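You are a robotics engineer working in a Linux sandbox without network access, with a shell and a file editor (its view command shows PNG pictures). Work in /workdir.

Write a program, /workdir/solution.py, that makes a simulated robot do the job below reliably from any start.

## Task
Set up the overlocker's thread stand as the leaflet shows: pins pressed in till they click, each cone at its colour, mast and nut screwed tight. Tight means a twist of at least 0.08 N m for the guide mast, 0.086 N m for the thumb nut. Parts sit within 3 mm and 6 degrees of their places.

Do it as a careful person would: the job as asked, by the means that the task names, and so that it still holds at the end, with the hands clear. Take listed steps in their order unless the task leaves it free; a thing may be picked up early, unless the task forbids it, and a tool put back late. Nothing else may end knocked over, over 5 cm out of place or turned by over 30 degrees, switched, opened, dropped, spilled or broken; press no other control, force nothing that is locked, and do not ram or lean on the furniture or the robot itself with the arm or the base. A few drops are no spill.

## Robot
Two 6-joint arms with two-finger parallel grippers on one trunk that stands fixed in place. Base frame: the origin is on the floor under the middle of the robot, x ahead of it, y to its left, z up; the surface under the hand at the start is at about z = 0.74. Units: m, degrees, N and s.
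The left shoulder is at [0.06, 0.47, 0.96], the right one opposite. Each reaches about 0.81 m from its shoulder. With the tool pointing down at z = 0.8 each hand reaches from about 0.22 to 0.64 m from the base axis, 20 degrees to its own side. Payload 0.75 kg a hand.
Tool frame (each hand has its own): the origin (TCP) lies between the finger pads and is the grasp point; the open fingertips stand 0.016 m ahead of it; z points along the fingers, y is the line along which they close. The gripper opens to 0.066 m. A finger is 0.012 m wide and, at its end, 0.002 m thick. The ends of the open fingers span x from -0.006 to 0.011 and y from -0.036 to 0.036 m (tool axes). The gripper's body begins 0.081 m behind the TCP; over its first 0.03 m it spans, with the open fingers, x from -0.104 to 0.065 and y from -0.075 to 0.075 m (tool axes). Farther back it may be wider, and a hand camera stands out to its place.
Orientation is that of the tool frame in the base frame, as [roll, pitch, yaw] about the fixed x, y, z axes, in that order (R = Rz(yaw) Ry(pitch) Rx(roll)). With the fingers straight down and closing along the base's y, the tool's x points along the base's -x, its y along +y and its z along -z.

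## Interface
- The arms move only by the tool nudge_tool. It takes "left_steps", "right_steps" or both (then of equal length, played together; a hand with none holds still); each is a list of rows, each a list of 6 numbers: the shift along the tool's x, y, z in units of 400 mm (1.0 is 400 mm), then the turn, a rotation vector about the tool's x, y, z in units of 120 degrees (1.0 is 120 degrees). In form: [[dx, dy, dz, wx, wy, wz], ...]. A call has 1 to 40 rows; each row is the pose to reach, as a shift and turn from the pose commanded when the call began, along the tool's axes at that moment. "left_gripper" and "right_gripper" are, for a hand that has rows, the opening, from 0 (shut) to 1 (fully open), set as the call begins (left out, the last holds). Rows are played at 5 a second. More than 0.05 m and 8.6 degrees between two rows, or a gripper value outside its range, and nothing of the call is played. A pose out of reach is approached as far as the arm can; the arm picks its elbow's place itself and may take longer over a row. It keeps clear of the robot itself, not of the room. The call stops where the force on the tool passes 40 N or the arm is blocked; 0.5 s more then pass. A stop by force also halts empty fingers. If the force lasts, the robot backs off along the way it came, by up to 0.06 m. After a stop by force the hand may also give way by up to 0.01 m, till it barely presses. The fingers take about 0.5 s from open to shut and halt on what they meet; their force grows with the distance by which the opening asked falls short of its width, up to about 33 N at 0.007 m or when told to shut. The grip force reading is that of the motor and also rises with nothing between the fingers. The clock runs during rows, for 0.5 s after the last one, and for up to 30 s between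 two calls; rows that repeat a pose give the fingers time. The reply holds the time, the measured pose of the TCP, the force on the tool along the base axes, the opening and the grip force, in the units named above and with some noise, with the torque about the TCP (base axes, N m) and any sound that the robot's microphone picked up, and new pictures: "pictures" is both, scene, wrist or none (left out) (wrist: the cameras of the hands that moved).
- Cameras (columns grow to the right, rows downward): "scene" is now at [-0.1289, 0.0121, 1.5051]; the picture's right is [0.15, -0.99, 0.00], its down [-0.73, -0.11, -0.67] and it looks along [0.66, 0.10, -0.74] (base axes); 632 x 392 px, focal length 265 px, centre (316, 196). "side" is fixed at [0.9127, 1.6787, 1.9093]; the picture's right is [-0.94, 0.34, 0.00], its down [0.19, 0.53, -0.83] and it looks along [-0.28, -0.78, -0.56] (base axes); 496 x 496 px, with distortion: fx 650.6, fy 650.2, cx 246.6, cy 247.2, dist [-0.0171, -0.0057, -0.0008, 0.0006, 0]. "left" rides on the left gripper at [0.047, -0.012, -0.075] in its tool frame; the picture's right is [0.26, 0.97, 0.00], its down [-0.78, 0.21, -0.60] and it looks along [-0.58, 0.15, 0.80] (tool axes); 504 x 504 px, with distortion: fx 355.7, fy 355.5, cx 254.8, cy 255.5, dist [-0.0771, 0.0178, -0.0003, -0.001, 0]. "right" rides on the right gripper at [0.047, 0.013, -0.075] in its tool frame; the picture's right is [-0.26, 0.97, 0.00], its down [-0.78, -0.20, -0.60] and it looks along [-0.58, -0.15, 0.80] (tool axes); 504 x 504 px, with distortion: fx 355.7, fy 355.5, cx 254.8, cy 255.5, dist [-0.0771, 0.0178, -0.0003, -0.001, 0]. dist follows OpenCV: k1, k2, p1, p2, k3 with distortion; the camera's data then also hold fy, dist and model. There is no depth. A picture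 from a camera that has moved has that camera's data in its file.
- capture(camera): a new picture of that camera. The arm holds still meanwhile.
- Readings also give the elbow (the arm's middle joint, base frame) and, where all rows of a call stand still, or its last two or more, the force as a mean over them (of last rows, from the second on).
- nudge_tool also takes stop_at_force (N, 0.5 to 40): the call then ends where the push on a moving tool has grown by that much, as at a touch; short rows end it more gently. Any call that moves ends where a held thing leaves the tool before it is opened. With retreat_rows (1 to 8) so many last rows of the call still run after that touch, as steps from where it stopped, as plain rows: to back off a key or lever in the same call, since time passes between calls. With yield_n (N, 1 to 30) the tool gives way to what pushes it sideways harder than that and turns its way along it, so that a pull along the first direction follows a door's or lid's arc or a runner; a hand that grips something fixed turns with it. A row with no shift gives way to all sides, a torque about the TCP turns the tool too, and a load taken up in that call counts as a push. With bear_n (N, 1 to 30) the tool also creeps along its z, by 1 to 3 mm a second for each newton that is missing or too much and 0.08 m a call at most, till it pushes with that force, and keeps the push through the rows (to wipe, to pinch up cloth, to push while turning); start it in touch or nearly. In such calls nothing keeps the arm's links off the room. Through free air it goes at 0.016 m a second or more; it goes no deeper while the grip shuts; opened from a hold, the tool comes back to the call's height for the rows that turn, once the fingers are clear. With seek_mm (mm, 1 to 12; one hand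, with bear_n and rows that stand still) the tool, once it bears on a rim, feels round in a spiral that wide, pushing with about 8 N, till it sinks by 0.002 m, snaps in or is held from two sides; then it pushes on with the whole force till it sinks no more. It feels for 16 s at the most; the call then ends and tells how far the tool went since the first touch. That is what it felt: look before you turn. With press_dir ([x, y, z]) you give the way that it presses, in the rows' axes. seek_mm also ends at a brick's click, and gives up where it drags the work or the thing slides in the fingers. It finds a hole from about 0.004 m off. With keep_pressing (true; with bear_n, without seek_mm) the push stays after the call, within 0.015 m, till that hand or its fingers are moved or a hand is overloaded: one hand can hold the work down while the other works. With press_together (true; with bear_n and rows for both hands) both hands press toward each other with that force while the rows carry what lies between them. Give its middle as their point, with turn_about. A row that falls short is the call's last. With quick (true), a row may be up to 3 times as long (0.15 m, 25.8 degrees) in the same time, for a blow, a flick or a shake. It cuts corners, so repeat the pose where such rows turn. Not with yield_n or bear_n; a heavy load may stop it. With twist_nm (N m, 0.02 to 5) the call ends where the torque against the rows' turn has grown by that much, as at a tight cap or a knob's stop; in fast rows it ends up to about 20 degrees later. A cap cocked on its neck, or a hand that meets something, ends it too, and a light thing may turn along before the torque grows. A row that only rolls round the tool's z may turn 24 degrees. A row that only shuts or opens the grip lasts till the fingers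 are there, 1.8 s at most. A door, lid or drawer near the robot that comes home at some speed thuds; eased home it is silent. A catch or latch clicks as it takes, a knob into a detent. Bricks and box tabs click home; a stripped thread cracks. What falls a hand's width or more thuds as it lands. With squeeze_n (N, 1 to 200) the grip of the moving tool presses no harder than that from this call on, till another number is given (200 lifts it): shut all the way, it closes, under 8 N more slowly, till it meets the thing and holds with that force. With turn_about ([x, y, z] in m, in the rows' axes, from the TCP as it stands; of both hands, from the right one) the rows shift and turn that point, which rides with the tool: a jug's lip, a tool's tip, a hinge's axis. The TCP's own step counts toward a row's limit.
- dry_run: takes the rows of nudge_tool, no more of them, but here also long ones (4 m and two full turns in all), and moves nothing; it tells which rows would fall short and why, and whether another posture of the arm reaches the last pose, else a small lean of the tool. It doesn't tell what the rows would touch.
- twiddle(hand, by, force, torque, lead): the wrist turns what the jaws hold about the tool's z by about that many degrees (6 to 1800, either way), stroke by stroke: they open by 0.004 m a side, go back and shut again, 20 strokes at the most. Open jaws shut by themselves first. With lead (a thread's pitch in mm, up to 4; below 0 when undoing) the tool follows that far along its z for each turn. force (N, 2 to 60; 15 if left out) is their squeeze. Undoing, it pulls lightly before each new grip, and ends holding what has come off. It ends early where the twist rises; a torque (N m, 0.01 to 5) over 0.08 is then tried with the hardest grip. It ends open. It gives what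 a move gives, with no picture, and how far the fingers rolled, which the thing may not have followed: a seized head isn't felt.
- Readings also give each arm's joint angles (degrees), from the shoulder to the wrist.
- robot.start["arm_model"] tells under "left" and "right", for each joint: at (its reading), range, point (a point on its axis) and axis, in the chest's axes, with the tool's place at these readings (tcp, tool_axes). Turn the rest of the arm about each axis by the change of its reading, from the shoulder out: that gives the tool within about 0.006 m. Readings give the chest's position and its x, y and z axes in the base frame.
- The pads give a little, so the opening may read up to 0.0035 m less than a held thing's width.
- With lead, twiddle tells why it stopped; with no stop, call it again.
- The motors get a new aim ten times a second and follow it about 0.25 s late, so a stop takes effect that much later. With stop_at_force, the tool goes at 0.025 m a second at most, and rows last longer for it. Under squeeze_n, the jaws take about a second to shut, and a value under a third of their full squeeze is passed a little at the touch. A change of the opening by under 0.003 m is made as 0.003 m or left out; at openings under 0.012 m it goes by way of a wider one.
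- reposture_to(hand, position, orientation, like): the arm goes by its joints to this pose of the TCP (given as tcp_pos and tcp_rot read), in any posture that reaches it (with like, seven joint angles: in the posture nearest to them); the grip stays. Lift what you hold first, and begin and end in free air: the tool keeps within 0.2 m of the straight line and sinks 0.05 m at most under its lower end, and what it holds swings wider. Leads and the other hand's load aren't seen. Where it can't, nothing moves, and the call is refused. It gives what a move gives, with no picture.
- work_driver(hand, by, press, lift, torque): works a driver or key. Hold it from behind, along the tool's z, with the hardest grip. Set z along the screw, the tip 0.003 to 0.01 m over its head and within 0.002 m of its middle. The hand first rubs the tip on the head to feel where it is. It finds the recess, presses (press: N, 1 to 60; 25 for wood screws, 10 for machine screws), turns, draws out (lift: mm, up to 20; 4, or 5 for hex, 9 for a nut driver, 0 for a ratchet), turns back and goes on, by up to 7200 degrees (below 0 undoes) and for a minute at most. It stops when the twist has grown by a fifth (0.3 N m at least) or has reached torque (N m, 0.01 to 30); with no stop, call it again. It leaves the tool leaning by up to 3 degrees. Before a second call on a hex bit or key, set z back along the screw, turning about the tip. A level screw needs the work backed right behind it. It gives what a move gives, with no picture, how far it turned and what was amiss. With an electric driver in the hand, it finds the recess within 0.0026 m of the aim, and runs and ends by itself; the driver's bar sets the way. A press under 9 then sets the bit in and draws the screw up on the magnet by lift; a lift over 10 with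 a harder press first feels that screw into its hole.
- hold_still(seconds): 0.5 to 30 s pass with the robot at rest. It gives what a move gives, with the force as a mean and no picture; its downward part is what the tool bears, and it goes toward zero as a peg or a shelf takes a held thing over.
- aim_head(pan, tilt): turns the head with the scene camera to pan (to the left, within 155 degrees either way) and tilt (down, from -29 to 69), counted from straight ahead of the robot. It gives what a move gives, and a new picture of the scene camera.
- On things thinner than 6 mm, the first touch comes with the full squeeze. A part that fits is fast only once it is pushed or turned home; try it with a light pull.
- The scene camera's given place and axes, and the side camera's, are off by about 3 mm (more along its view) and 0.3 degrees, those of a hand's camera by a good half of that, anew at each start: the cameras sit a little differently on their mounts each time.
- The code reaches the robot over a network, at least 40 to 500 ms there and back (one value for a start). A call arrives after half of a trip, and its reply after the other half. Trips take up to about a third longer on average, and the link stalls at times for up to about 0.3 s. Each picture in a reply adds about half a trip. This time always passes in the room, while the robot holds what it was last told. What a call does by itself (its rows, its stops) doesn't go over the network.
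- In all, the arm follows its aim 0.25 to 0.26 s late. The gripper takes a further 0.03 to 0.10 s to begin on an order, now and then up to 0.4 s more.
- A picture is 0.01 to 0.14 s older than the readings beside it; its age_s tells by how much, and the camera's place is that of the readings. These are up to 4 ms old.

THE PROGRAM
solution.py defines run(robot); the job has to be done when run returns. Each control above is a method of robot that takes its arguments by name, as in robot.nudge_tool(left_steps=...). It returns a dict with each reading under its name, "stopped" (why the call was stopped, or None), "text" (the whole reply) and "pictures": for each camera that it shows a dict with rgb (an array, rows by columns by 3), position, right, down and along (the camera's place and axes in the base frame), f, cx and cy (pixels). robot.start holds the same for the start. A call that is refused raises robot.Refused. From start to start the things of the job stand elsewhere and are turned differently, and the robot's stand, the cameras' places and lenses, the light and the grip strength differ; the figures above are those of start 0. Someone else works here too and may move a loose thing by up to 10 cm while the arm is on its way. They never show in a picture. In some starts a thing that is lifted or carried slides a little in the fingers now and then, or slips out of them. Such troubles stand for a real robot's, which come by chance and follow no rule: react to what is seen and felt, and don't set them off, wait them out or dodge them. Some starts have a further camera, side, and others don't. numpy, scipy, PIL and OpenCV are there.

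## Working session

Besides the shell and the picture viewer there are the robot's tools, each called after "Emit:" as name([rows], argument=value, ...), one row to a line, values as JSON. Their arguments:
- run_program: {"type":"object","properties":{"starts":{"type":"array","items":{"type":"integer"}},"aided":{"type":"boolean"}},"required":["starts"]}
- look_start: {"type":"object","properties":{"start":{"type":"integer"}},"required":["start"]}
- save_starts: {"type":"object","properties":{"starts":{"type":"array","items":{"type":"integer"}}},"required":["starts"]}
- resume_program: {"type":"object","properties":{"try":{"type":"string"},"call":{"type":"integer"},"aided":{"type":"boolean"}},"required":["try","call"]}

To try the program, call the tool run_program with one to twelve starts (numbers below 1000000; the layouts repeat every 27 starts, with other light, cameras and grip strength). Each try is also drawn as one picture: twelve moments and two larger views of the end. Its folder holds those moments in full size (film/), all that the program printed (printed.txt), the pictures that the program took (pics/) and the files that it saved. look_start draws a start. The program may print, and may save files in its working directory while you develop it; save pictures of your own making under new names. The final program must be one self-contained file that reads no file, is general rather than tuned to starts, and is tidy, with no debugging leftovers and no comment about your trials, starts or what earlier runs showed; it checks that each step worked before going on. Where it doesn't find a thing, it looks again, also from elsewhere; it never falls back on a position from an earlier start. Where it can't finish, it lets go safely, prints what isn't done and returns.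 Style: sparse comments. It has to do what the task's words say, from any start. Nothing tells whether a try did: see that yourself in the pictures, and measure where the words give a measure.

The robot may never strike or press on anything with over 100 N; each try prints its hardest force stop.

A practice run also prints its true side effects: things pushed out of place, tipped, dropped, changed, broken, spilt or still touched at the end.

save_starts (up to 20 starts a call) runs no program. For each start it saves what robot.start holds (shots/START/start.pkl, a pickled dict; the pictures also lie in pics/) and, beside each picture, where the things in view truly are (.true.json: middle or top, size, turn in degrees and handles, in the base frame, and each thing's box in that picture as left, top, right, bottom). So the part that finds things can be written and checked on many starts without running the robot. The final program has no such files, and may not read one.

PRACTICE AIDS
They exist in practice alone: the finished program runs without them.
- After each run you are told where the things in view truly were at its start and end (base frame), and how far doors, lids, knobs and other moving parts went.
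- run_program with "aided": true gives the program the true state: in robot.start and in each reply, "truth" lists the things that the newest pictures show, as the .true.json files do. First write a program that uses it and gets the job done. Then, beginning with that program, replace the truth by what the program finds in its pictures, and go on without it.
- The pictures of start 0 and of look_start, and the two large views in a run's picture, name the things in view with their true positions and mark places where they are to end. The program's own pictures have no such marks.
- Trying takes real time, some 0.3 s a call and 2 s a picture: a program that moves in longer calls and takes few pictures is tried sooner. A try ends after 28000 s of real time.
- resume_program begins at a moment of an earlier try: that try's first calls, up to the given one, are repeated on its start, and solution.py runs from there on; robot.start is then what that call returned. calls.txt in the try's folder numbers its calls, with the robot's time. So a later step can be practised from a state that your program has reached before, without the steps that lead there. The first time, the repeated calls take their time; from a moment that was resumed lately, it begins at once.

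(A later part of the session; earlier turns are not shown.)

```bash
cd /workdir && cat src/c_view.py src/d_parts.py
```

```text
# ---------------------------------------------------------------- pictures

class View:
    """A picture, with the pose of its camera worked out from the arm's current calibration."""

    def __init__(self, picture, arm=None):
        self.rgb = picture["rgb"]
        self.K = np.array([[picture["f"], 0, picture["cx"]], [0, picture.get("fy", picture["f"]), picture["cy"]], [0, 0, 1]])
        self.dist = np.array(picture.get("dist", np.zeros(5)), float)
        self.arm = arm
        self.pose = camera_pose(picture)
        self.maps, self.anchored = {}, False
        if arm:
            self.q, self.opening = arm.q.copy(), arm.opening
            self.update()

    def update(self):
        self.pose = self.arm.camera(self.q)

    def project(self, points):
        c = (np.asarray(points, float) - self.pose.p) @ self.pose.R
        xy = np.clip(c[..., :2] / np.maximum(c[..., 2:], 1e-3), -1.5, 1.5)
        x, y = xy[..., 0], xy[..., 1]
        r2 = x * x + y * y
        k1, k2, p1, p2, k3 = self.dist
        g = 1 + r2 * (k1 + r2 * (k2 + r2 * k3))
        u = x * g + 2 * p1 * x * y + p2 * (r2 + 2 * x * x)
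        v = y * g + p1 * (r2 + 2 * y * y) + 2 * p2 * x * y
        return np.stack([self.K[0, 0] * u + self.K[0, 2], self.K[1, 1] * v + self.K[1, 2]], -1)

    def rays(self, pixels):
        pixels = np.asarray(pixels, float)
        xy = cv2.undistortPoints(pixels.reshape(-1, 1, 2), self.K, self.dist).reshape(pixels.shape)
        return unit(np.concatenate([xy, np.ones_like(xy[..., :1])], -1) @ self.pose.R.T)

    def on_level(self, pixels, z):
        d = self.rays(pixels)
        return self.pose.p + d * ((z - self.pose.p[2]) / np.minimum(d[..., 2], -1e-3))[..., None]

    def map(self, kind):
        if kind not in self.maps:
            self.maps[kind] = np.ascontiguousarray(MAPS[kind](self), np.float32)
        return self.maps[kind]

    def without(self, points, margin):
        """A copy in which all is left out that lies behind the points' outline."""
        view, free = copy(self), self.map("free").copy()
        outline = cv2.convexHull(self.project(points).astype(np.int32))
        cv2.polylines(cv2.fillConvexPoly(free, outline, 0), [outline], True, 0, int(2 * margin * self.K[0, 0] / norm(points[0] - self.pose.p)) + 1)
        view.maps = {"free": free}
        return view

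    def sample(self, kind, pixels):
        grid = pixels.reshape(-1, 2).astype(np.float32)
        n = len(grid)
        grid = np.resize(grid, (n // 1024 + 1, 1024, 2))
        image = self.map(kind)
        out = cv2.remap(image, grid, None, cv2.INTER_LINEAR, borderValue=0)
        return out.reshape(grid.shape[0] * 1024, -1)[:n].reshape(pixels.shape[:-1] + image.shape[2:])


def free_map(view):
    """1 where the picture is not covered by the hand's own fingers."""
    free = np.ones(view.rgb.shape[:2], np.uint8)
    tool = view.arm.pose(view.q)
    for side in (1, -1):
        outline = view.project(tool((FINGER[:12] + [0, view.opening / 2, 0]) * [1, side, 1]))
        border, foot = len(free) * (0.5 + 0.6 * side), view.project(tool([0.02, side * (view.opening / 2 + 0.005), -0.06]))
        outline = np.vstack([outline, foot, [border, outline[8:, 1].min()], [border, 2 * len(free)]])
        cv2.fillConvexPoly(free, cv2.convexHull(outline.round().astype(np.int32)), 0)
    return cv2.erode(free, np.ones((7, 7), np.uint8), borderValue=0)


def table_tones(view):
    pixels = view.project(GRID[35:120:3, 45:-45:3] + UP * TABLE)
    return view.sample("log", pixels)[view.sample("free", pixels) > 0.9]


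def tint_of(tones):
    return tones[..., [0, 2]] - tones[..., 1:2]


def tone_map(view):
    """Redness, blueness and brightness of each pixel against the table's wood."""
    tones = table_tones(view)
    wood = tones[norm(tint_of(tones) - view.arm.wood) < 0.07, 1]
    light = np.median(wood) if len(wood) > 20 else 4.9
    return np.dstack([tint_of(view.map("log")) - view.arm.wood, view.map("log")[..., 1] - light])


def colour_map(name):
    low, high = np.array(TONES[name], np.float32).T
    return lambda view: np.clip(np.minimum(view.map("tone") - low, high - view.map("tone")).min(2) * 15 + 0.5, 0, 1)


def grain_map(view):
    """The direction of edges as a doubled angle, longer the clearer the edge."""
    dx, dy = (cv2.Sobel(view.map("log"), cv2.CV_32F, *d, scale=0.125) for d in ((1, 0), (0, 1)))
    xx, xy, yy = (dx * dx).sum(2), (dx * dy).sum(2), (dy * dy).sum(2)
    return np.dstack([xx - yy, 2 * xy]) * (view.map("free") / (xx + yy + 0.005))[..., None]


TONES = {
    "yellow": ((-0.3, 0.28), (-5, -0.6), (-1.2, 1)), "green": ((-3, -0.6), (-1, 0.05), (-1.8, 1)),
    "red": ((0.62, 3), (-0.1, 1), (-3, 0.3)), "blue": ((-2, -0.3), (0.58, 2), (-2, 0.5)),
    "nut": ((0.16, 0.6), (-1, 0.03), (-0.7, 0.6)), "holder": ((-0.32, 0.02), (0.08, 0.45), (-3, -0.3)),
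    "plastic": ((-0.38, -0.12), (0.17, 0.48), (0.05, 2)), "wood": ((-0.07, 0.08), (-0.14, 0.1), (-0.8, 0.8)),
    "steel": ((-0.45, -0.05), (0.06, 0.55), (-1.6, 0.1)),
}
MAPS = {
    "free": free_map,
    "rgb": lambda v: cv2.GaussianBlur(v.rgb.astype(np.float32), (0, 0), 0.6),
    "log": lambda v: np.log(v.map("rgb") + 4),
    "white": lambda v: cv2.GaussianBlur(255 * (v.rgb.min(2) / 200) ** 1.6, (0, 0), 0.6),
    "tone": tone_map,
    "grain": lambda v: cv2.GaussianBlur(grain_map(v), (0, 0), 0.8),
    "busy": lambda v: norm(v.map("grain")) > 0.5,
    **{name: colour_map(name) for name in TONES},
}
CELL = 0.004
GRID = np.stack(np.meshgrid(np.arange(0.14, 0.84, CELL), np.arange(-0.68, 0.68, CELL), 0, indexing="ij"), -1)[:, :, 0]


def segment(a, b, n):
    """Points and tangents of an edge. Seen from the camera, the thing lies to the tangent's left."""
    a, b = np.array(a, float), np.array(b, float)
    return np.hstack([a + ((np.arange(n) + 0.5) / n)[:, None] * (b - a), np.tile(unit(b - a), (n, 1))])


def circle(centre, radius, n, way=1):
    a = (np.arange(n) + 0.5) * 2 * np.pi / n
    out = np.c_[np.cos(a), np.sin(a), np.zeros(n)]
    return np.hstack([centre + radius * out, way * cross(UP, out)])


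def find_edges(view, kind, pose, edges, reach):
    """Looks across each edge of a model for the step in the map: pixels, inward normals, strengths."""
    points = pose(edges[:, :3])
    u = view.project(points)
    t = unit(view.project(points + edges[:, 3:] @ pose.R.T * 1e-4) - u)
    n = np.c_[t[:, 1], -t[:, 0]]
    s = np.arange(-reach - 1, reach + 1.1, 0.5)
    line = u[:, None] + s[:, None] * n[:, None]
    values = sum(view.sample(kind, line + k * t[:, None]) for k in (-1, 0, 1)) / 3
    free = view.sample("free", line) > 0.99
    step, s = values[:, 4:] - values[:, :-4], s[2:-2]
    step = (norm(step) if step.ndim == 3 else step) * (free[:, 4:] & free[:, :-4])
    peak = (step[:, 1:-1] >= step[:, :-2]) & (step[:, 1:-1] > step[:, 2:]) & (step[:, :-2] * step[:, 2:] != 0)
    k = np.argmax(peak * step[:, 1:-1] * np.exp(-0.8 * (s[1:-1] / reach) ** 2), 1) + 1
    i = np.arange(len(k))
    a, b, c = step[i, k - 1], step[i, k], step[i, k + 1]
    offset = s[k] + 0.5 * np.clip(0.5 * (a - c) / np.minimum(a - 2 * b + c, -1e-6), -1, 1)
    ground = values[i, k + 2]
    ground = (norm(ground) if ground.ndim == 2 else np.abs(ground)) + 15
    return u + n * offset[:, None], n, np.maximum(b, 0) * peak[i, k - 1] / ground, free[:, len(s) // 2 + 2]


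def search(model, views, pose, changes):
    """The pose, changed by the one of the given shifts and turns under which the model's edges show best."""
    score, count = 0, 1
    for view in views:
        edges = model(pose.inv()(view.pose.p))[1]
        edges = edges[::len(edges) // 100 + 1]
        points = pose(edges[:, :3])
        t = unit(view.project(points + edges[:, 3:] @ pose.R.T * 1e-4) - view.project(points))
        across = np.c_[t[:, 1] ** 2 - t[:, 0] ** 2, -2 * t[:, 0] * t[:, 1]]
        pixels = view.project(points + changes[:, None, :3] + cross(changes[:, None, 3:], points - pose.p))
        score = score + (view.sample("grain", pixels) * across).sum((1, 2))
        count += view.sample("free", pixels).sum(1).max()
    best = changes[np.argmax(score)]
    return pose.moved(best[:3], best[3:]), np.max(score) / count


def lattice(*spans):
    """All combinations of changes; a span is (direction of six numbers, reach, step)."""
    steps = [np.arange(-int(reach / step), int(reach / step) + 1) * step for _, reach, step in spans]
    return np.stack(np.meshgrid(*steps), -1).reshape(-1, len(spans)) @ np.array([s[0] for s in spans], float)


class Fit:
    """Fits a thing's pose to the edges in some views. Spread is the prior's, in shift and turn."""

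    def __init__(self, model, views, pose, spread, reaches=(8, 4, 2.5), faint=0.06):
        prior, spread = pose, np.maximum(spread, 1e-6)
        for reach in reaches:
            found = []
            for view in views:
                kind, edges = model(pose.inv()(view.pose.p))
                pixels, normals, strength, shown = find_edges(view, kind, pose, edges, reach)
                found.append((view, edges[shown, :3], pixels[shown], normals[shown], strength[shown]))
            trust = np.concatenate([np.clip(f[4] / faint - 1, 0, 1) for f in found])
            for scale in (reach / 2, reach / 3, reach / 4, reach / 5):
                miss, J = self.misses(found, pose)
                scale = max(scale, 0.6)
                w = trust / (1 + (miss / scale) ** 2) ** 2
                self.info = J.T @ (J * w[:, None])
                pull = (2 * scale / spread) ** 2
                d = np.linalg.solve(self.info + np.diag(pull), pull * pose.to(prior) - J.T @ (w * miss))
                pose = pose.moved(d[:3], d[3:])
        miss = self.misses(found, pose)[0]
        good = (np.abs(miss) < 1) & (trust > 0.3)
        self.pose, self.count, self.share = pose, int(good.sum()), good.sum() / max(len(good), 1)
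        self.rms = np.sqrt((miss[good] ** 2).sum() / max(self.count, 1))
        self.doubt = np.sqrt(np.diag(np.linalg.inv(self.info + np.diag(1 / spread ** 2))))

    @staticmethod
    def misses(found, pose):
        misses, rows = [], []
        for view, local, pixels, normals, _ in found:
            points = pose(local)
            u = view.project(points[None] + np.vstack([np.zeros(3), np.eye(3) * 1e-5])[:, None])
            along = (u * normals).sum(-1)
            slope = (along[1:] - along[0]).T / 1e-5
            misses.append(along[0] - (pixels * normals).sum(-1))
            rows.append(np.hstack([slope, cross(points - pose.p, slope)]))
        return np.concatenate(misses), np.vstack(rows)


# ---------------------------------------------------------------- the parts, each with its origin under its middle

COLOURS = ("yellow", "green", "red", "blue")
BASE_TOP = 0.018
HOLES = np.array([[x, -0.016, BASE_TOP] for x in (-0.108, -0.036, 0.036, 0.108)])
STUD = np.array([0.0, 0.042, BASE_TOP])


def base_edges(inner):
    z = BASE_TOP
    edges = [segment((0.15, -0.06, z), (0.15, 0.06, z), 24), segment((0.15, 0.06, z), (-0.15, 0.06, z), 56),
             segment((-0.15, 0.06, z), (-0.15, -0.06, z), 24)]
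    for a, b in np.r_[-0.15, np.c_[HOLES[:, 0] - 0.016, HOLES[:, 0] + 0.016].ravel(), 0.15].reshape(-1, 2):
        edges.append(segment((a + 0.002, -0.06, z), (b - 0.002, -0.06, z), 7))
    for hole in HOLES if inner else ():
        a, b = hole[0] - 0.016, hole[0] + 0.016
        edges += [circle(hole, 0.0043, 14, -1), segment((a, -0.059, z), (a, -0.049, z), 4),
                  segment((a + 0.001, -0.048, z), (b - 0.001, -0.048, z), 8), segment((b, -0.049, z), (b, -0.059, z), 4)]
    return np.vstack(edges)


BASE_RIM, BASE_EDGES = base_edges(False), base_edges(True)


def base_rim(eye):
    return "white", BASE_RIM


def base_model(eye):
    return "white", BASE_EDGES


BAR = -0.058
GUIDE_TOP = 0.012
GUIDE_CORNERS = [(0.007, -0.011), (0.007, BAR + 0.008), (0.125, BAR + 0.008), (0.125, BAR - 0.008)]
GUIDE_CORNERS += [(-x, y) for x, y in GUIDE_CORNERS[::-1]]
HUB = circle(UP * GUIDE_TOP, 0.012, 24)
GUIDE_EDGES = np.vstack([segment((*b, GUIDE_TOP), (*a, GUIDE_TOP), int(norm(np.subtract(a, b)) / 0.005) + 2)
                         for a, b in zip(GUIDE_CORNERS, GUIDE_CORNERS[1:])]
                        + [HUB[HUB[:, 1] > -0.009], circle(UP * GUIDE_TOP, 0.0033, 12, -1)])

SEATS = {
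    "mast": [Pose(STUD)],
    "pin": [Pose(hole - UP * 0.014) for hole in HOLES],
    "holder": [Pose(hole) for hole in HOLES],
    "cone": [Pose(hole + UP * 0.0035) for hole in HOLES],
    "guide": [Pose(STUD + UP * 0.2)],
    "nut": [Pose(STUD + UP * (0.2 + GUIDE_TOP))],
}

# The round parts: height and radius along the side, and the rims that show.
PROFILES = {
    "pin": [(0, 0.0025), (0.0017, 0.004), (0.0888, 0.004), (0.09, 0.0028)],
    "mast": [(0, 0.011), (0.036, 0.011), (0.036, 0.0062), (0.195, 0.0062), (0.195, 0.0105), (0.2, 0.0105), (0.2, 0.0028), (0.224, 0.0028)],
    "holder": [(0, 0.028), (0.003, 0.028), (0.003, 0.0205), (0.032, 0.018), (0.034, 0.015)],
    "cone": [(0, 0.027), (0.007, 0.0293), (0.095, 0.0205), (0.098, 0.0152), (0.105, 0.0152)],
    "nut": [(0, 0.012), (0.004, 0.012), (0.004, 0.015), (0.018, 0.015), (0.018, 0.013), (0.02, 0.013)],
}
LENGTH = {kind: profile[-1][0] for kind, profile in PROFILES.items()}
RADIUS = {kind: max(r for _, r in profile) for kind, profile in PROFILES.items()}
RODS, STANDING = ("mast", "pin"), ("holder", "cone", "nut")
RIMS = {
    "pin": [(0.0017, 0.004), (0.0892, 0.0036)],
    "mast": [(0, 0.011), (0.036, 0.011), (0.195, 0.0105), (0.2, 0.0105), (0.2235, 0.0024)],
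    "holder": [(0, 0.028), (0.003, 0.028), (0.034, 0.0044)],
    "cone": [(0.007, 0.0293), (0.095, 0.0205), (0.098, 0.0152), (0.105, 0.0152), (0.105, 0.0122)],
    "nut": [(0, 0.012), (0.004, 0.015), (0.018, 0.015), (0.02, 0.013)],
}


def outline(kind, eye):
    """The edges of a round part that show from the eye."""
    profile = np.array(PROFILES[kind])
    edges = [circle(UP * z, r, int(10 + r * 800)) for z, r in RIMS[kind]]
    for (z0, r0), (z1, r1) in zip(profile, profile[1:]):
        if z1 - z0 > 0.01:
            c = (r0 + (r1 - r0) * (eye[2] - z0) / (z1 - z0)) / (np.hypot(eye[0], eye[1]) + 1e-6)
            for side in (1, -1) if abs(c) < 1 else ():
                out = rz(np.arctan2(eye[1], eye[0]) + side * np.arccos(c))[:, 0]
                edges.append(segment(out * r0 + UP * z0, out * r1 + UP * z1, int(4 + (z1 - z0) / 0.006)))
    edges = np.vstack(edges)
    ray = edges[:, None, :3] + unit(eye - edges[:, :3])[:, None] * np.geomspace(0.0007, 0.15, 30)[:, None]
    inside = norm(ray[..., :2]) < np.interp(ray[..., 2], *profile.T, left=0, right=0) - 0.0002
    return edges[~inside.any(1)]


# Until the nut clamps it, the guide hangs on the mast with its bar a little down.
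DROOP = Pose(UP * 0.0008, rx(6.3 * RAD))


def mast_model(eye):
    edges = outline("mast", eye)
    return "rgb", edges[edges[:, 2] > 0.1]


def stud_model(eye):
    edges, hub = outline("mast", eye), HUB[HUB[:, 1] > -0.009]
    return "rgb", np.vstack([edges[edges[:, 2] > 0.2145], np.c_[DROOP(hub[:, :3]) + UP * 0.2, hub[:, 3:]]])


def balls_of(kind):
    """Balls (place, radius) that fill a part."""
    if kind == "base":
        return np.array([(x, y, 0.009, 0.01) for x in np.linspace(-0.142, 0.142, 21) for y in np.linspace(-0.052, 0.052, 9)]
                        + [(*STUD[:2], 0.028, 0.004)])
    if kind == "guide":
        return np.array([(x, BAR, 0.006, 0.009) for x in np.linspace(-0.118, 0.118, 21)]
                        + [(0, y, 0.006, 0.009) for y in np.linspace(-0.048, 0.004, 6)])
    z, r = np.array(PROFILES[kind]).T
    if r.max() < 0.012:
        heights = np.linspace(0.004, z[-1] - 0.002, int(z[-1] / 0.006))
        return np.c_[heights[:, None] * UP, np.interp(heights, z, r)]
    rings = [circle(UP * h, np.interp(h - 0.003, z, r) - 0.003, 12)[:, :3] for h in np.linspace(0.004, z[-1] - 0.003, int(z[-1] / 0.012) + 2)]
    return np.c_[np.vstack(rings), np.full(12 * len(rings), 0.004)]


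BALLS = {kind: balls_of(kind) for kind in ("base", "guide", *PROFILES)}


class Part:
    def __init__(self, kind, pose, colour=None):
        self.kind, self.pose, self.colour = kind, pose, colour
        self.seat = self.slot = None
        self.fast = False

    def __str__(self):
        return f"{self.colour} {self.kind}" if self.colour else self.kind

    @property
    def fallen(self):
        return self.pose.lean > 9 * RAD

    @property
    def lying(self):
        return self.pose.lean > 45 * RAD

    def width(self, height):
        return 0.014 if self.kind == "guide" else 2 * np.interp(height, *np.transpose(PROFILES[self.kind]))

    def put(self, base, slot):
        """Notes that the part sits in a place on the base."""
        self.slot, self.seat = slot, SEATS[self.kind][slot] @ (DROOP if self.kind == "guide" else Pose())
        self.pose = base.pose @ self.seat
        return self

    def has_colour(self, views):
        return not self.colour or share_of(nearest_views(self, views), self.colour, self.pose(np.outer([0.02, 0.035, 0.05], UP))) > 0.25

    def balls(self, pose=None):
        return placed(pose or self.pose, BALLS[self.kind])

    def model(self, eye):
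        if self.kind in ("base", "guide"):
            return "white", BASE_EDGES if self.kind == "base" else GUIDE_EDGES
        return "rgb", outline(self.kind, eye)

    def above(self, height):
        """The model with only its edges above a height."""
        def model(eye):
            kind, edges = self.model(eye)
            return kind, edges[edges[:, 2] >= height]
        return model
```

```bash
cd /workdir && cat src/e_find.py src/f_plan.py src/g_hands.py
```

```text
# ---------------------------------------------------------------- finding

X, Y, Z, ROLL, PITCH, YAW = np.eye(6)
ON_TABLE = np.array([0.01, 0.01, 0.001, 0.003, 0.003, 0.1])
RACK_FLOOR, RACK_TOP = 0.006, 0.028


def level_map(views, kind, height):
    """A map's mean over the views on a level above the table, and how many views show each cell."""
    total = count = 0
    for view in views:
        pixels = view.project(GRID + UP * (TABLE + height))
        free = view.sample("free", pixels) * np.minimum(1, 0.6 / norm(GRID + UP * TABLE - view.pose.p)) ** 2
        total, count = total + view.sample(kind, pixels) * free, count + free
    return (total / (count + 0.3)).astype(np.float32), count


def peaks(score, n, apart):
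    score, found = score.copy(), []
    for _ in range(n):
        i = np.unravel_index(np.argmax(score), score.shape)
        found.append((score[i], GRID[i]))
        score[norm(GRID - GRID[i]) < apart] = -np.inf
    return found


def match(image, inside, around, reach, yaws=(0,)):
    """How well each cell is the origin of a shape that is set off from its surroundings, and the yaw of that."""
    cells = np.stack(np.meshgrid(*[np.arange(-int(reach / CELL), int(reach / CELL) + 1) * CELL] * 2, 0, indexing="ij"), -1)[:, :, 0]
    scores = []
    for yaw in yaws:
        x, y, _ = np.moveaxis(cells @ rz(yaw), -1, 0)
        a, b = inside(x, y), around(x, y)
        scores.append(cv2.filter2D(image, -1, (a / a.sum() - b / b.sum()).astype(np.float32), borderType=cv2.BORDER_CONSTANT))
    return np.max(scores, 0), np.array(yaws)[np.argmax(scores, 0)]


def cell_of(point):
    return tuple(np.clip(np.round((np.array(point) - GRID[0, 0])[..., :2] / CELL).astype(int), 0, np.array(GRID.shape[:2]) - 1).T)


def shown(view, points):
    return view.sample("free", view.project(points)) > 0.9


def hidden(eye, points, balls):
    """Which of the points the balls hide from the eye."""
    ways, to = unit(points - eye), balls[:, :3] - eye
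    along = ways @ to.T
    off = (to ** 2).sum(1) - along ** 2
    return ((off < (balls[:, 3] + 0.002) ** 2) & (along > 0) & (along < norm(points - eye)[:, None] - 0.008)).any(1)


def share_of(views, colour, points):
    """How much of the points has the colour, over the views that show them."""
    seen = [view.sample(colour, view.project(points))[shown(view, points)] for view in views]
    return np.concatenate(seen).sum() / (sum(map(len, seen)) + 1e-6)


def fit_base_freely(view, guess):
    """The base's pose in all six directions, as an uncalibrated camera sees it."""
    spread = np.r_[[0.03] * 3, [0.06] * 3]
    rough = Fit(base_rim, [view], guess, spread, (20, 12, 8))
    return Fit(base_model, [view], rough.pose, spread, (8, 5, 3, 2.5))


def base_guesses(views):
    def out(x, y):
        return np.maximum(abs(x) - 0.15, abs(y) - 0.06)
    score, yaws = match(level_map(views, "plastic", BASE_TOP)[0], lambda x, y: out(x, y) < -0.005,
                        lambda x, y: abs(out(x, y) - 0.015) < 0.01, 0.19, np.arange(0, 180, 6) * RAD)
    return [flat(*p[:2], yaws[cell_of(p)] + half) for s, p in peaks(score, 2, 0.1) if s > 0.2 for half in (0, np.pi)]


def sight_base(view, guess=None):
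    """A good fit of the bare base in one view, or None."""
    for pose in [guess] if guess else base_guesses([view]):
        if shown(view, pose(BASE_EDGES[:, :3])).mean() > 0.5:
            fit = fit_base_freely(view, pose)
            labels = [share_of([view], c, fit.pose([hole - Y[:3] * 0.038])) for c, hole in zip(COLOURS, HOLES)]
            if fit.count > 110 and fit.share > 0.8 and sum(labels) > 1.5:
                return fit
    return None


def calibrate(arms, sightings, base):
    """Fits both arms' errors and the base's pose to sightings (view, base in the camera, information)."""
    prior = 1 / np.r_[CAL_SPREAD, CAL_SPREAD, 0.05, 0.05, 0.3] ** 2
    floor = np.diag(np.r_[[0.0002] * 3, [0.04 * RAD] * 3] ** 2)
    for round_ in range(8):
        H, g = np.diag(prior), -prior * np.r_[arms[0].cal, arms[1].cal, 0, 0, 0]
        for view, relative, info in sightings:
            view.update()
            seen = view.pose @ relative
            Jc = view.arm.camera_jacobian(view.q)
            Jc[:3] += cross(Jc[3:].T, seen.p - view.pose.p).T
            J = np.zeros((6, len(prior)))
            k = 18 * arms.index(view.arm)
            J[:, k:k + 18] = Jc
            J[[0, 1, 5], [36, 37, 38]] = -1
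            miss = seen.to(base)
            W = np.linalg.inv((0.3 ** 2 * np.linalg.inv(info + np.eye(6)) + floor) * max(1, norm(relative.p) / 0.5) ** 4)
            W /= 1 + (miss @ W @ miss / 24 if round_ > 2 else 0)
            H += J.T @ W @ J
            g += J.T @ W @ miss
        d = np.linalg.solve(H, g)
        arms[0].cal, arms[1].cal = arms[0].cal + d[:18], arms[1].cal + d[18:36]
        base = base.moved(np.r_[d[36:38], 0], UP * d[38])
    return base


def nearest_views(part, views, n=5):
    views = [view for view in views if shown(view, part.balls()[:, :3]).mean() > 0.25]
    return sorted(views, key=lambda view: norm(view.pose.p - part.pose.p))[:n]


def swing(pose, point, axis):
    """The change of a pose that turns it about an axis through the point."""
    return np.r_[cross(axis, pose.p - point), axis]


def slide(way):
    return np.r_[way, 0, 0, 0]


def over_table(part, pose, changes):
    """Those of the changes that do not sink the part into the table, or else the ones that do so least."""
    balls = part.balls(pose)
    lowest = ((changes[:, None, :3] + cross(changes[:, None, 3:], balls[:, :3] - pose.p))[..., 2] + balls[:, 2] - balls[:, 3]).min(1)
    return changes[lowest >= min(TABLE - 0.002, lowest.max())]


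def locate(part, views, reach):
    """Fits a loose part, starting from where it was thought to be."""
    if not (views := nearest_views(part, views)):
        return None
    step = max(reach / 12, norm(views[0].pose.p - part.pose.p) / 250)
    close, spread, pose = [(X, 2 * step, step), (Y, 2 * step, step)], ON_TABLE, part.pose
    model = part.above(RACK_TOP - RACK_FLOOR + 0.002) if part.kind in RODS and not part.fallen else part.model
    pose = search(model, views, pose, lattice((X, reach, step), (Y, reach, step)))[0]
    if part.kind == "guide":
        pose = search(model, views, pose, lattice(*close, (Z, 0.014, 0.0035), (YAW, 0.06, 0.02)))[0]
        return Fit(model, views, pose, np.array([0.01, 0.01, 0.01, 0.15, 0.1, 0.1]), (6, 4, 2.5))
    if part.fallen:
        middle, across = pose(UP * LENGTH[part.kind] / 2), unit(cross(UP, pose.axis))
        angle = 2 * step / max(LENGTH[part.kind], 0.05)
        turns = [(swing(pose, middle, axis), 3 * angle, angle) for axis in (across, cross(across, pose.axis))]
        pose = search(model, views, pose, over_table(part, pose, lattice(*turns, (slide(across), 2 * step, step), (Z, 2 * step, step))))[0]
        pose = search(model, views, pose, lattice((slide(pose.axis), 0.02, 0.001)))[0]
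        return Fit(model, views, pose, np.r_[[0.002] * 3, [0.05] * 3], (3, 2.5))
    if part.kind in RODS:
        lean = step / LENGTH[part.kind]
        pose = search(model, views, pose, lattice((ROLL + Y * 0.02, 6 * lean, lean), (PITCH - X * 0.02, 6 * lean, lean), *close))[0]
        spread = np.array([0.003, 0.003, 0.001, 0.04, 0.04, 0.1])
    return Fit(model, views, pose, spread, (3, 2.5))


def rod_map(views, radius, heights):
    """Where an upright rod's two sides show."""
    total = count = 0
    cells = GRID.astype(np.float32)
    for view in views:
        side = unit(cross(cells - view.pose.p, UP)) * radius
        for height in heights:
            points = cells + UP * (TABLE + height)
            pixels = view.project(points)
            t, wide = unit(view.project(points + UP * 0.002) - pixels), view.project(points + side) - pixels
            across = np.stack([t[..., 1] ** 2 - t[..., 0] ** 2, -2 * t[..., 0] * t[..., 1]], -1)
            weight = view.sample("free", pixels) * np.minimum(1, 0.5 / norm(points - view.pose.p)) ** 2
            total = total + weight * np.minimum(*[(view.sample("grain", pixels + k * wide) * across).sum(-1) for k in (1, -1)])
            count = count + weight
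    return total / (count + len(heights))


def candidates(views, kind, colour, n):
    """The likeliest places of a kind of part, as (score, pose)."""
    if kind == "guide":
        def out(x, y):
            return np.minimum(np.maximum(abs(x) - 0.125, abs(y - BAR) - 0.008), np.maximum(abs(x) - 0.008, abs(y + 0.02) - 0.032))
        score, yaws = match(level_map(views, "plastic", 0.018)[0], lambda x, y: out(x, y) < 0,
                            lambda x, y: abs(out(x, y) - 0.016) < 0.008, 0.17, np.arange(0, 360, 5) * RAD)
        return [(s, flat(*p[:2], yaws[cell_of(p)], TABLE + 0.006)) for s, p in peaks(score, n, 0.04)]
    if kind in ("pin", "mast"):
        score = rod_map(views, 0.004, (0.04, 0.06, 0.08)) if kind == "pin" else rod_map(views, 0.0062, (0.08, 0.13, 0.18))
        return [(s, flat(*p[:2])) for s, p in peaks(score, n, 0.024)]
    return [(s, flat(*p[:2])) for s, p in blobs(views, kind, colour, 0, n)]


def blobs(views, kind, colour, floor, n):
    """Round patches of a part's colour over a floor, as (score, point)."""
    height, inner, outer = {"cone": (0.05, 0.022, 0.045), "holder": (0.012, 0.02, 0.04), "nut": (0.012, 0.012, 0.024)}[kind]
    score, _ = match(level_map(views, colour or kind, floor + height)[0], lambda x, y: np.hypot(x, y) < inner,
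                     lambda x, y: abs(np.hypot(x, y) - outer) < 0.005, outer + 0.006)
    return peaks(score, n, 2 * inner)


def strays(views, kind, colour, open_):
    """The likeliest poses of a part that has fallen somewhere on the open cells, as (score, pose)."""
    half, radius = LENGTH[kind] / 2, {"pin": 0.004, "mast": 0.007, "cone": 0.024}.get(kind, 0.012)
    if kind in ("holder", "nut"):
        ways = [(yaw, lean) for lean in (0, 15, 30, 90, 108, 180) for yaw in range(0, 360, 20 if lean % 180 else 360)]
        spots = [(s, p, 0, floor) for floor in (0.004, BASE_TOP) for s, p in blobs(views, kind, colour, floor, 8) if open_[cell_of(p)]]
    else:
        ways, spots = list(product((0, 180), np.array([84, 90, 96]) + 5 * (kind == "cone"))), []
        for floor in 0.002, 0.012:
            score, yaws = match(level_map(views, colour or "steel", floor + radius)[0], lambda x, y: (abs(x) < half) & (abs(y) <= radius),
                                lambda x, y: (abs(x) < half) & (abs(abs(y) - radius - 0.012) < 0.004), half + 0.02, np.arange(0, 180, 3) * RAD)
            spots += [(s, p, yaws[cell_of(p)], floor) for s, p in peaks(score * open_, 4, half)]
    found = []
    for score, point, heading, floor in sorted(spots, key=first)[-1 if colour else -4:]:
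        middle = point + UP * (TABLE + floor + radius)
        poses = [Pose(middle, rz(heading + yaw * RAD) @ ry(lean * RAD)) @ Pose(-UP * half) for yaw, lean in ways]
        near = nearest_views(part := Part(kind, poses[0]), views, 4)
        shifts = lattice((X, 0.009, 0.003), (Y, 0.009, 0.003), (Z, 0.009, 0.003))
        tried = [search(part.model, near, pose, over_table(part, pose, shifts)) for pose in poses if near]
        found += [(score, pose) for pose, _ in sorted(tried, key=lambda t: -t[1])[:3]]
    return found
# ---------------------------------------------------------------- planning

FINGER_PLANES = np.unique(ConvexHull(FINGER).equations.round(6), axis=0)
BODY_CORNERS = np.array([[box[i, 0], box[j, 1], box[k, 2]] for box in BODY for i, j, k in np.ndindex(2, 2, 2)])
HAND_BALLS = np.array([(0, y, -0.086, 0.03) for y in np.linspace(-0.06, 0.06, 5)] + [(0.04, 0, -0.083, 0.036)]
                      + [(x, 0, -0.116, 0.036) for x in (-0.09, -0.05)] + [(0, 0, z, 0.042) for z in (-0.13, -0.17, -0.21)])
FINGER_BALLS = np.array([(0.004, 0.002, 0.008, 0.009), (0.002, 0.006, -0.01, 0.016), (0, 0.014, -0.04, 0.03)])


FINGER_POINTS = np.vstack([FINGER[:-4] + (FINGER[4:] - FINGER[:-4]) * k for k in (0, 0.33, 0.67, 1)])
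# The robot keeps its hands off its own platform, whose upper front edge runs along y through this x and z.
PLATFORM = np.array([0.18, 0.836])


def off_platform(arm, q, opening):
    points = np.vstack([BODY_CORNERS, *[(FINGER_POINTS + [0, opening / 2, 0]) * [1, side, 1] for side in (1, -1)]])
    return (arm.chain(q)[0](points)[:, ::2] - PLATFORM).max(1).min()


def arm_balls(arm, q):
    tool, (_, _, elbow, wrist, _, _) = arm.pose(q), arm.chain(q)[1]
    fingers = [(FINGER_BALLS + [0, arm.opening / 2, 0, 0]) * [1, side, 1, 1] for side in (1, -1)]
    links = np.vstack([np.linspace(wrist, elbow, 8), np.linspace(elbow, arm.shoulder, 6)])
    return np.vstack([placed(tool, np.vstack([HAND_BALLS, *fingers])), np.c_[links, np.full(len(links), 0.05)]])


def crossing(paths):
    """Whether two arms would come close if they ran their paths at once."""
    (a, ours), (b, theirs) = paths.items()
    return any(Space(a, arm_balls(b, theirs[min(k, len(theirs) - 1)])).apart(ours[min(k, len(ours) - 1)], OPEN) < 0.05
               for k in range(max(len(ours), len(theirs))))


def strain(q):
    """The cost of a posture: near full stretch, a straight wrist and the joints' ends, the arm obeys badly."""
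    margin = np.minimum(q - JOINT_LOW, JOINT_HIGH - q)[[0, 1, 3, 4, 5]]
    short = np.r_[(62 * RAD - q[2]) / (10 * RAD), (30 * RAD - q[4]) / (8 * RAD), (10 * RAD - margin) / (5 * RAD), q[2] / (8 * RAD) - 17]
    return (np.maximum(short, 0) ** 2).sum() + (q[3] / (60 * RAD)) ** 2 + (q[5] / (200 * RAD)) ** 2


class Space:
    """The room an arm has: balls to keep clear of, and balls that only its fingers may touch."""

    def __init__(self, arm, balls, touch=np.zeros((0, 4))):
        self.arm, self.balls = arm, np.vstack([balls, touch])
        self.firm = np.arange(len(self.balls)) < len(balls)

    def gap(self, q, opening, load=None):
        """The least distance of the hand, the forearm or a load's balls from the table or anything on it."""
        tool = self.arm.pose(q)
        tips = tool.p[2] + (FINGER[:, ::2] @ tool.R[2, ::2]).min() - abs(tool.R[2, 1]) * (opening / 2 + 0.004)
        gaps = [self.apart(q, opening), tool(BODY_CORNERS)[:, 2].min() - TABLE, 3 * (tips - TABLE),
                3 * off_platform(self.arm, q, opening)]
        if load is not None:
            load = placed(tool, load[::len(load) // 40 + 1])
            near = self.balls[self.firm & (norm(self.balls[:, :3] - load[:, :3].mean(0)) < 0.18 + self.balls[:, 3])]
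            gaps += [(norm(load[:, None, :3] - near[:, :3]) - load[:, 3:] - near[:, 3]).min(initial=1), (load[:, 2] - load[:, 3]).min() - TABLE]
        return min(gaps)

    def apart(self, q, opening):
        """The least distance of the hand or the forearm from the balls; the fingers' counts double."""
        tool, (elbow, wrist) = self.arm.pose(q), self.arm.chain(q)[1][2:4]
        points, radii = self.balls[:, :3], self.balls[:, 3]
        along = np.clip((points - wrist) @ (elbow - wrist) / FOREARM ** 2, 0, 1)
        gaps = [(norm(points - wrist - along[:, None] * (elbow - wrist)) - radii).min() - 0.042]
        p = (points - tool.p) @ tool.R
        near = norm(p + Z[:3] * 0.08) < 0.23 + radii
        if near.any():
            p, r = p[near], radii[near]
            outside = np.maximum(np.abs(p[:, None] - BODY.mean(1)) - (BODY[:, 1] - BODY[:, 0]) / 2, 0)
            p[:, 1] = np.abs(p[:, 1]) - opening / 2
            finger = (p @ FINGER_PLANES[:, :3].T + FINGER_PLANES[:, 3]).max(1) - r
            gaps += [(norm(outside).min(1) - r).min(), 2 * finger[self.firm[near]].min(initial=1)]
        return min(gaps)

    def cost(self, poses, opening, near=None):
        """How awkward it is to take these poses one after another; infinite if it can't be done."""
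        joints = []
        for pose in poses:
            joints.append(near := self.arm.solve(pose, near))
            if near is None:
                return np.inf
        gap = min(self.gap(q, opening) for q in joints)
        failed = sum(norm(pose.p - poses[0].p) < 0.12 and norm(pose.to(poses[0])[3:]) < 20 * RAD for pose in self.arm.failed)
        return max(map(strain, joints)) + (max(0.025 - gap, 0) / 0.008) ** 2 + 3 * failed if gap > 0.004 else np.inf

    def route(self, goal, opening, load=None):
        """A joint path to the goal pose that keeps clear. With a load the hand keeps its tilt on the way."""
        arm, rng = self.arm, np.random.default_rng(0)
        ends = [arm.q, arm.solve(goal)]
        if ends[1] is None or self.gap(ends[1], opening, load) < 0:
            raise Trouble("a place is out of reach")
        margins = [min(0.8 * g, g - 0.002) for g in (self.gap(q, opening, load) for q in ends)]

        def far(a, b):
            return np.abs(a - b) @ [0.4, 0.4, 0.3, 0.15, 0.15, 0.08]

        def leg(a, b):
            path = arm.sweep(b, a) if load is None else arm.line(arm.pose(b), 0.025, a)
            if path is None or far(path[-1], b) > 0.001:
                return None
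            for q in rng.permutation([q for u, v in zip([a] + path, path) for q in ((u + v) / 2, v)]):
                need = min(0.03, *(margin + 0.08 * far(q, end) for margin, end in zip(margins, ends)))
                if q[2] > max(145 * RAD, ends[0][2], ends[1][2]) or self.gap(q, opening, load) < need:
                    return None
            return path

        def shortened(vias):
            for k in range(len(vias) - 1, 0, -1):
                if path := leg(vias[0], vias[k]):
                    return path + shortened(vias[k:])
            return []

        if path := leg(*ends):
            return path
        trees = [[ends[:1]], [ends[1:]]]
        for k in range(3000):
            side = int(len(trees[0]) > len(trees[1])) if k % 3 else k % 2
            vias = trees[side][int(len(trees[side]) * rng.uniform() ** 2)]
            pose = arm.pose(vias[-1])
            back = level(arm.shoulder - pose.p) * 0.02 + UP * 0.04 - pose.axis * 0.02
            q = arm.solve(pose.moved((back + rng.normal(0, 0.04, 3)) * rng.uniform(0.4, 2), UP * rng.normal(0, min(k / 100, 0.5))))
            if q is not None and strain(q) < max(6, strain(vias[-1])) and leg(vias[-1], q):
                trees[side].append(vias + [q])
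                for rest in sorted(trees[1 - side], key=lambda rest: far(rest[-1], q) + 0.1 * len(rest))[:3]:
                    chain = (vias + [q] + rest[::-1])[::1 - 2 * side]
                    if leg(q, rest[-1]) and (path := shortened(chain)) and far(path[-1], ends[1]) < 0.001:
                        return path
        raise Trouble("there is no clear way")

    def viewpoint(self, points, distance, opening, screens, other=None, pitch=45 * RAD):
        """A tool pose whose camera sees the points past the screens, if possible across the line from another eye."""
        arm, point, options = self.arm, points.mean(0), []
        for heading in arm.heading(point) + np.arange(-90, 91, 15) * RAD:
            for tilt in np.arange(-15, 46, 10) * RAD:
                for far in (1, 1.3, 1.7):
                    pose = arm.aimed(point, heading, tilt, distance * far)
                    q = arm.solve(pose)
                    if q is not None:
                        sight = unit(point - pose(arm.mount.p))
                        cost = 0.3 * strain(q) + 3 * (far - 1) + ((np.arcsin(-sight[2]) - pitch) / (20 * RAD)) ** 2 + 0.5 * np.abs(q - arm.q).max()
                        options.append((cost + (0 if other is None else 14 * (level(sight) @ level(point - other)) ** 2), q, pose))
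        best = np.inf, None
        for cost, q, pose in sorted(options, key=first):
            if cost < best[0] and self.gap(q, opening) > 0.03:
                cost += 12 * hidden(pose(arm.mount.p), points, screens).mean()
                best = min(best, (cost, pose), key=first)
        return best[1]


# For each kind: height of the grip, opening before, squeeze, best tilt, lift off its place and way down to its seat.
Handling = namedtuple("Handling", "height opening squeeze tilt lift drop")
HANDLING = {
    "mast": Handling(0.135, 0.036, 200, 45, 0.04, 0.014),
    "pin": Handling(0.074, 0.024, 200, 35, 0.04, 0.014),
    "holder": Handling(0.021, 0.058, 15, 15, 0.03, 0.076),
    "cone": Handling(0.076, 0.066, 14, 25, 0.03, 0.073),
    "guide": Handling(0.008, 0.028, 200, 0, 0.04, 0.024),
    "nut": Handling(0.012, 0.05, 200, 40, 0.03, 0.012),
}
HEADINGS = np.arange(-180, 180, 12) * RAD
APPROACH = 0.045


def grips(part):
    """Ways to hold a part, as (cost, tool pose in the part's axes). One that lies is taken more from its side."""
    how = HANDLING[part.kind]
    spots, tilts = [(UP * how.height, 0.0, 0)], [(((t - how.tilt) / 20) ** 2, t) for t in range(-35, 56, 10)]
    if part.lying:
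        tilts = [(((abs(t) - 45) / 25) ** 2 + (t < 0), t) for t in range(-95, 96, 5) if abs(t) > 35]
    elif part.kind == "guide":
        spots = [((0, -0.035, how.height), h * RAD, 0) for h in (90, -90)]
        spots += [((x, BAR, how.height), h * RAD, 2) for x in (-0.021, 0.021) for h in (0, 180)]
        tilts = [((t / 20) ** 2, t) for t in range(-35, 56, 5)]
    return [(cost + extra, Pose(point, tool_axes(heading, tilt * RAD)) @ Pose(-PAD))
            for point, heading, extra in spots for cost, tilt in tilts]


def best_turn(space, kind, grip, pose, rise):
    """The cheapest tool pose for a grip on a part at the pose, which the hand also rises from."""
    best = np.inf, None
    for heading in (0,) if kind == "guide" else HEADINGS:
        tool = pose @ Pose(R=rz(heading)) @ grip
        poses = [tool, tool.moved(-tool.axis * APPROACH), tool.moved(UP * rise)]
        best = min(best, (space.cost(poses, HANDLING[kind].opening), tool), key=first)
    return best
# ---------------------------------------------------------------- moving

class Hands:
    """Plays motions and keeps the arms' state up to date."""

    def __init__(self, robot):
        self.robot = robot
        self.left, self.right = self.arms = [Arm(name, robot.start) for name in ("left", "right")]
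        self.reply, self.snaps = robot.start, 0

    def other(self, arm):
        return self.left if arm is self.right else self.right

    def take(self, reply):
        self.reply = reply
        self.snaps += "snap" in reply["text"]
        for arm in self.arms:
            arm.read(reply)
            if arm.held:
                arm.held.pose = arm.pose() @ arm.hold

    def send(self, poses, **options):
        """Plays rows to the given commanded poses. Returns whether the call was stopped or fell short."""
        self.take(self.robot.nudge_tool(**{arm.name + "_steps": arm.steps(p) for arm, p in poses.items()}, **options))
        stopped = bool(self.reply["stopped"]) or "out of reach" in self.reply["text"]
        for arm, p in poses.items():
            arm.aim = p[-1]
            if stopped:
                arm.lose_aim()
        if "left the tool" in self.reply["text"] and any(arm.held for arm in poses):
            self.take(self.robot.hold_still(seconds=1.5))
        for arm in self.arms:
            if arm.held and arm.opening < 0.45 * arm.held.width(HANDLING[arm.held.kind].height):
                part, arm.held = arm.held, None
                part.pose = flat(*part.pose.p[:2], part.pose.yaw)
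                raise Trouble(f"the {part} has slipped out of the fingers")
        return stopped

    def play(self, commands, **options):
        """Sends joint commands, a list for each arm. Returns whether it stopped early."""
        poses = {arm: arm.rows(c) for arm, c in commands.items()}
        n = max(map(len, poses.values()))
        poses = {arm: p + p[-1:] * (n - len(p)) for arm, p in poses.items()}
        return any(self.send({arm: p[k:k + 40] for arm, p in poses.items()}, **options) for k in range(0, n, 40))

    def follow(self, paths, learn=True, rest=3, **options):
        """Runs joint paths with sag and friction allowed for."""
        led = {arm: arm.lead(path) for arm, path in paths.items()}
        stopped = self.play({arm: c + c[-1:] * rest for arm, (c, _) in led.items()}, **options)
        if learn and not stopped:
            for arm, path in paths.items():
                arm.learn(path[-1], led[arm][1])
        return stopped

    def shift(self, arm, by, rows=2):
        """Moves the commanded pose without turning it."""
        if self.send({arm: [arm.aim.moved(by)] * rows}):
            raise Trouble("the hand was stopped")

    def creep(self, arm, point, goal, way, beyond=0.0):
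        """Leads a point of the tool along a way to the goal, in short steps that each undo the drift of the last.

        It then goes on for the distance beyond without steering. Returns how far the point is past the goal."""
        waist = -arm.side * arm.way[0]
        sent = led = (arm.pose()(point) - goal) @ way
        while True:
            miss = goal - arm.pose()(point)
            ahead = miss @ way
            note("      creep", miss * 1e3, round(led * 1e3, 1))  #D
            if ahead + beyond < 0.0007 or led > beyond + 0.0025 or sent + ahead > 0.009:
                return -ahead
            step = min(ahead + beyond + 0.0003, 0.002)
            by, drift = way * step, miss - way * ahead
            if ahead > 0.0007 or not beyond:
                by += 0.6 * drift
                across = rz(arm.heading(goal))[:, 1]
                if by @ across * waist < -0.0002:
                    waist = -waist
                    by += across * waist * 0.0015
            self.shift(arm, by * min(1, 0.02 / norm(by)))
            sent, led = sent + step, step + (-ahead if ahead > 0.003 else led)

    def grip(self, arm, width, wait=4, **options):
        self.send({arm: [arm.aim] * wait}, **{arm.name + "_gripper": min(width / OPEN, 1.0)}, **options)

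    def look(self, arm):
        return View(self.robot.capture(camera=arm.name)["pictures"][arm.name], arm)

    def regain_aim(self, arm, q):
        """Goes to the joint angles by an absolute command, so that the commanded pose is known again."""
        pose = arm.chain(q)[0]
        self.take(self.robot.reposture_to(hand=arm.name, position=pose.p.tolist(), like=np.insert(q / RAD, 2, 0).tolist(),
                                          orientation=Rotation.from_matrix(pose.R).as_euler("xyz", degrees=True).tolist()))
        arm.aim, arm.unsure = pose, False
        arm.bias[0] = 0
```

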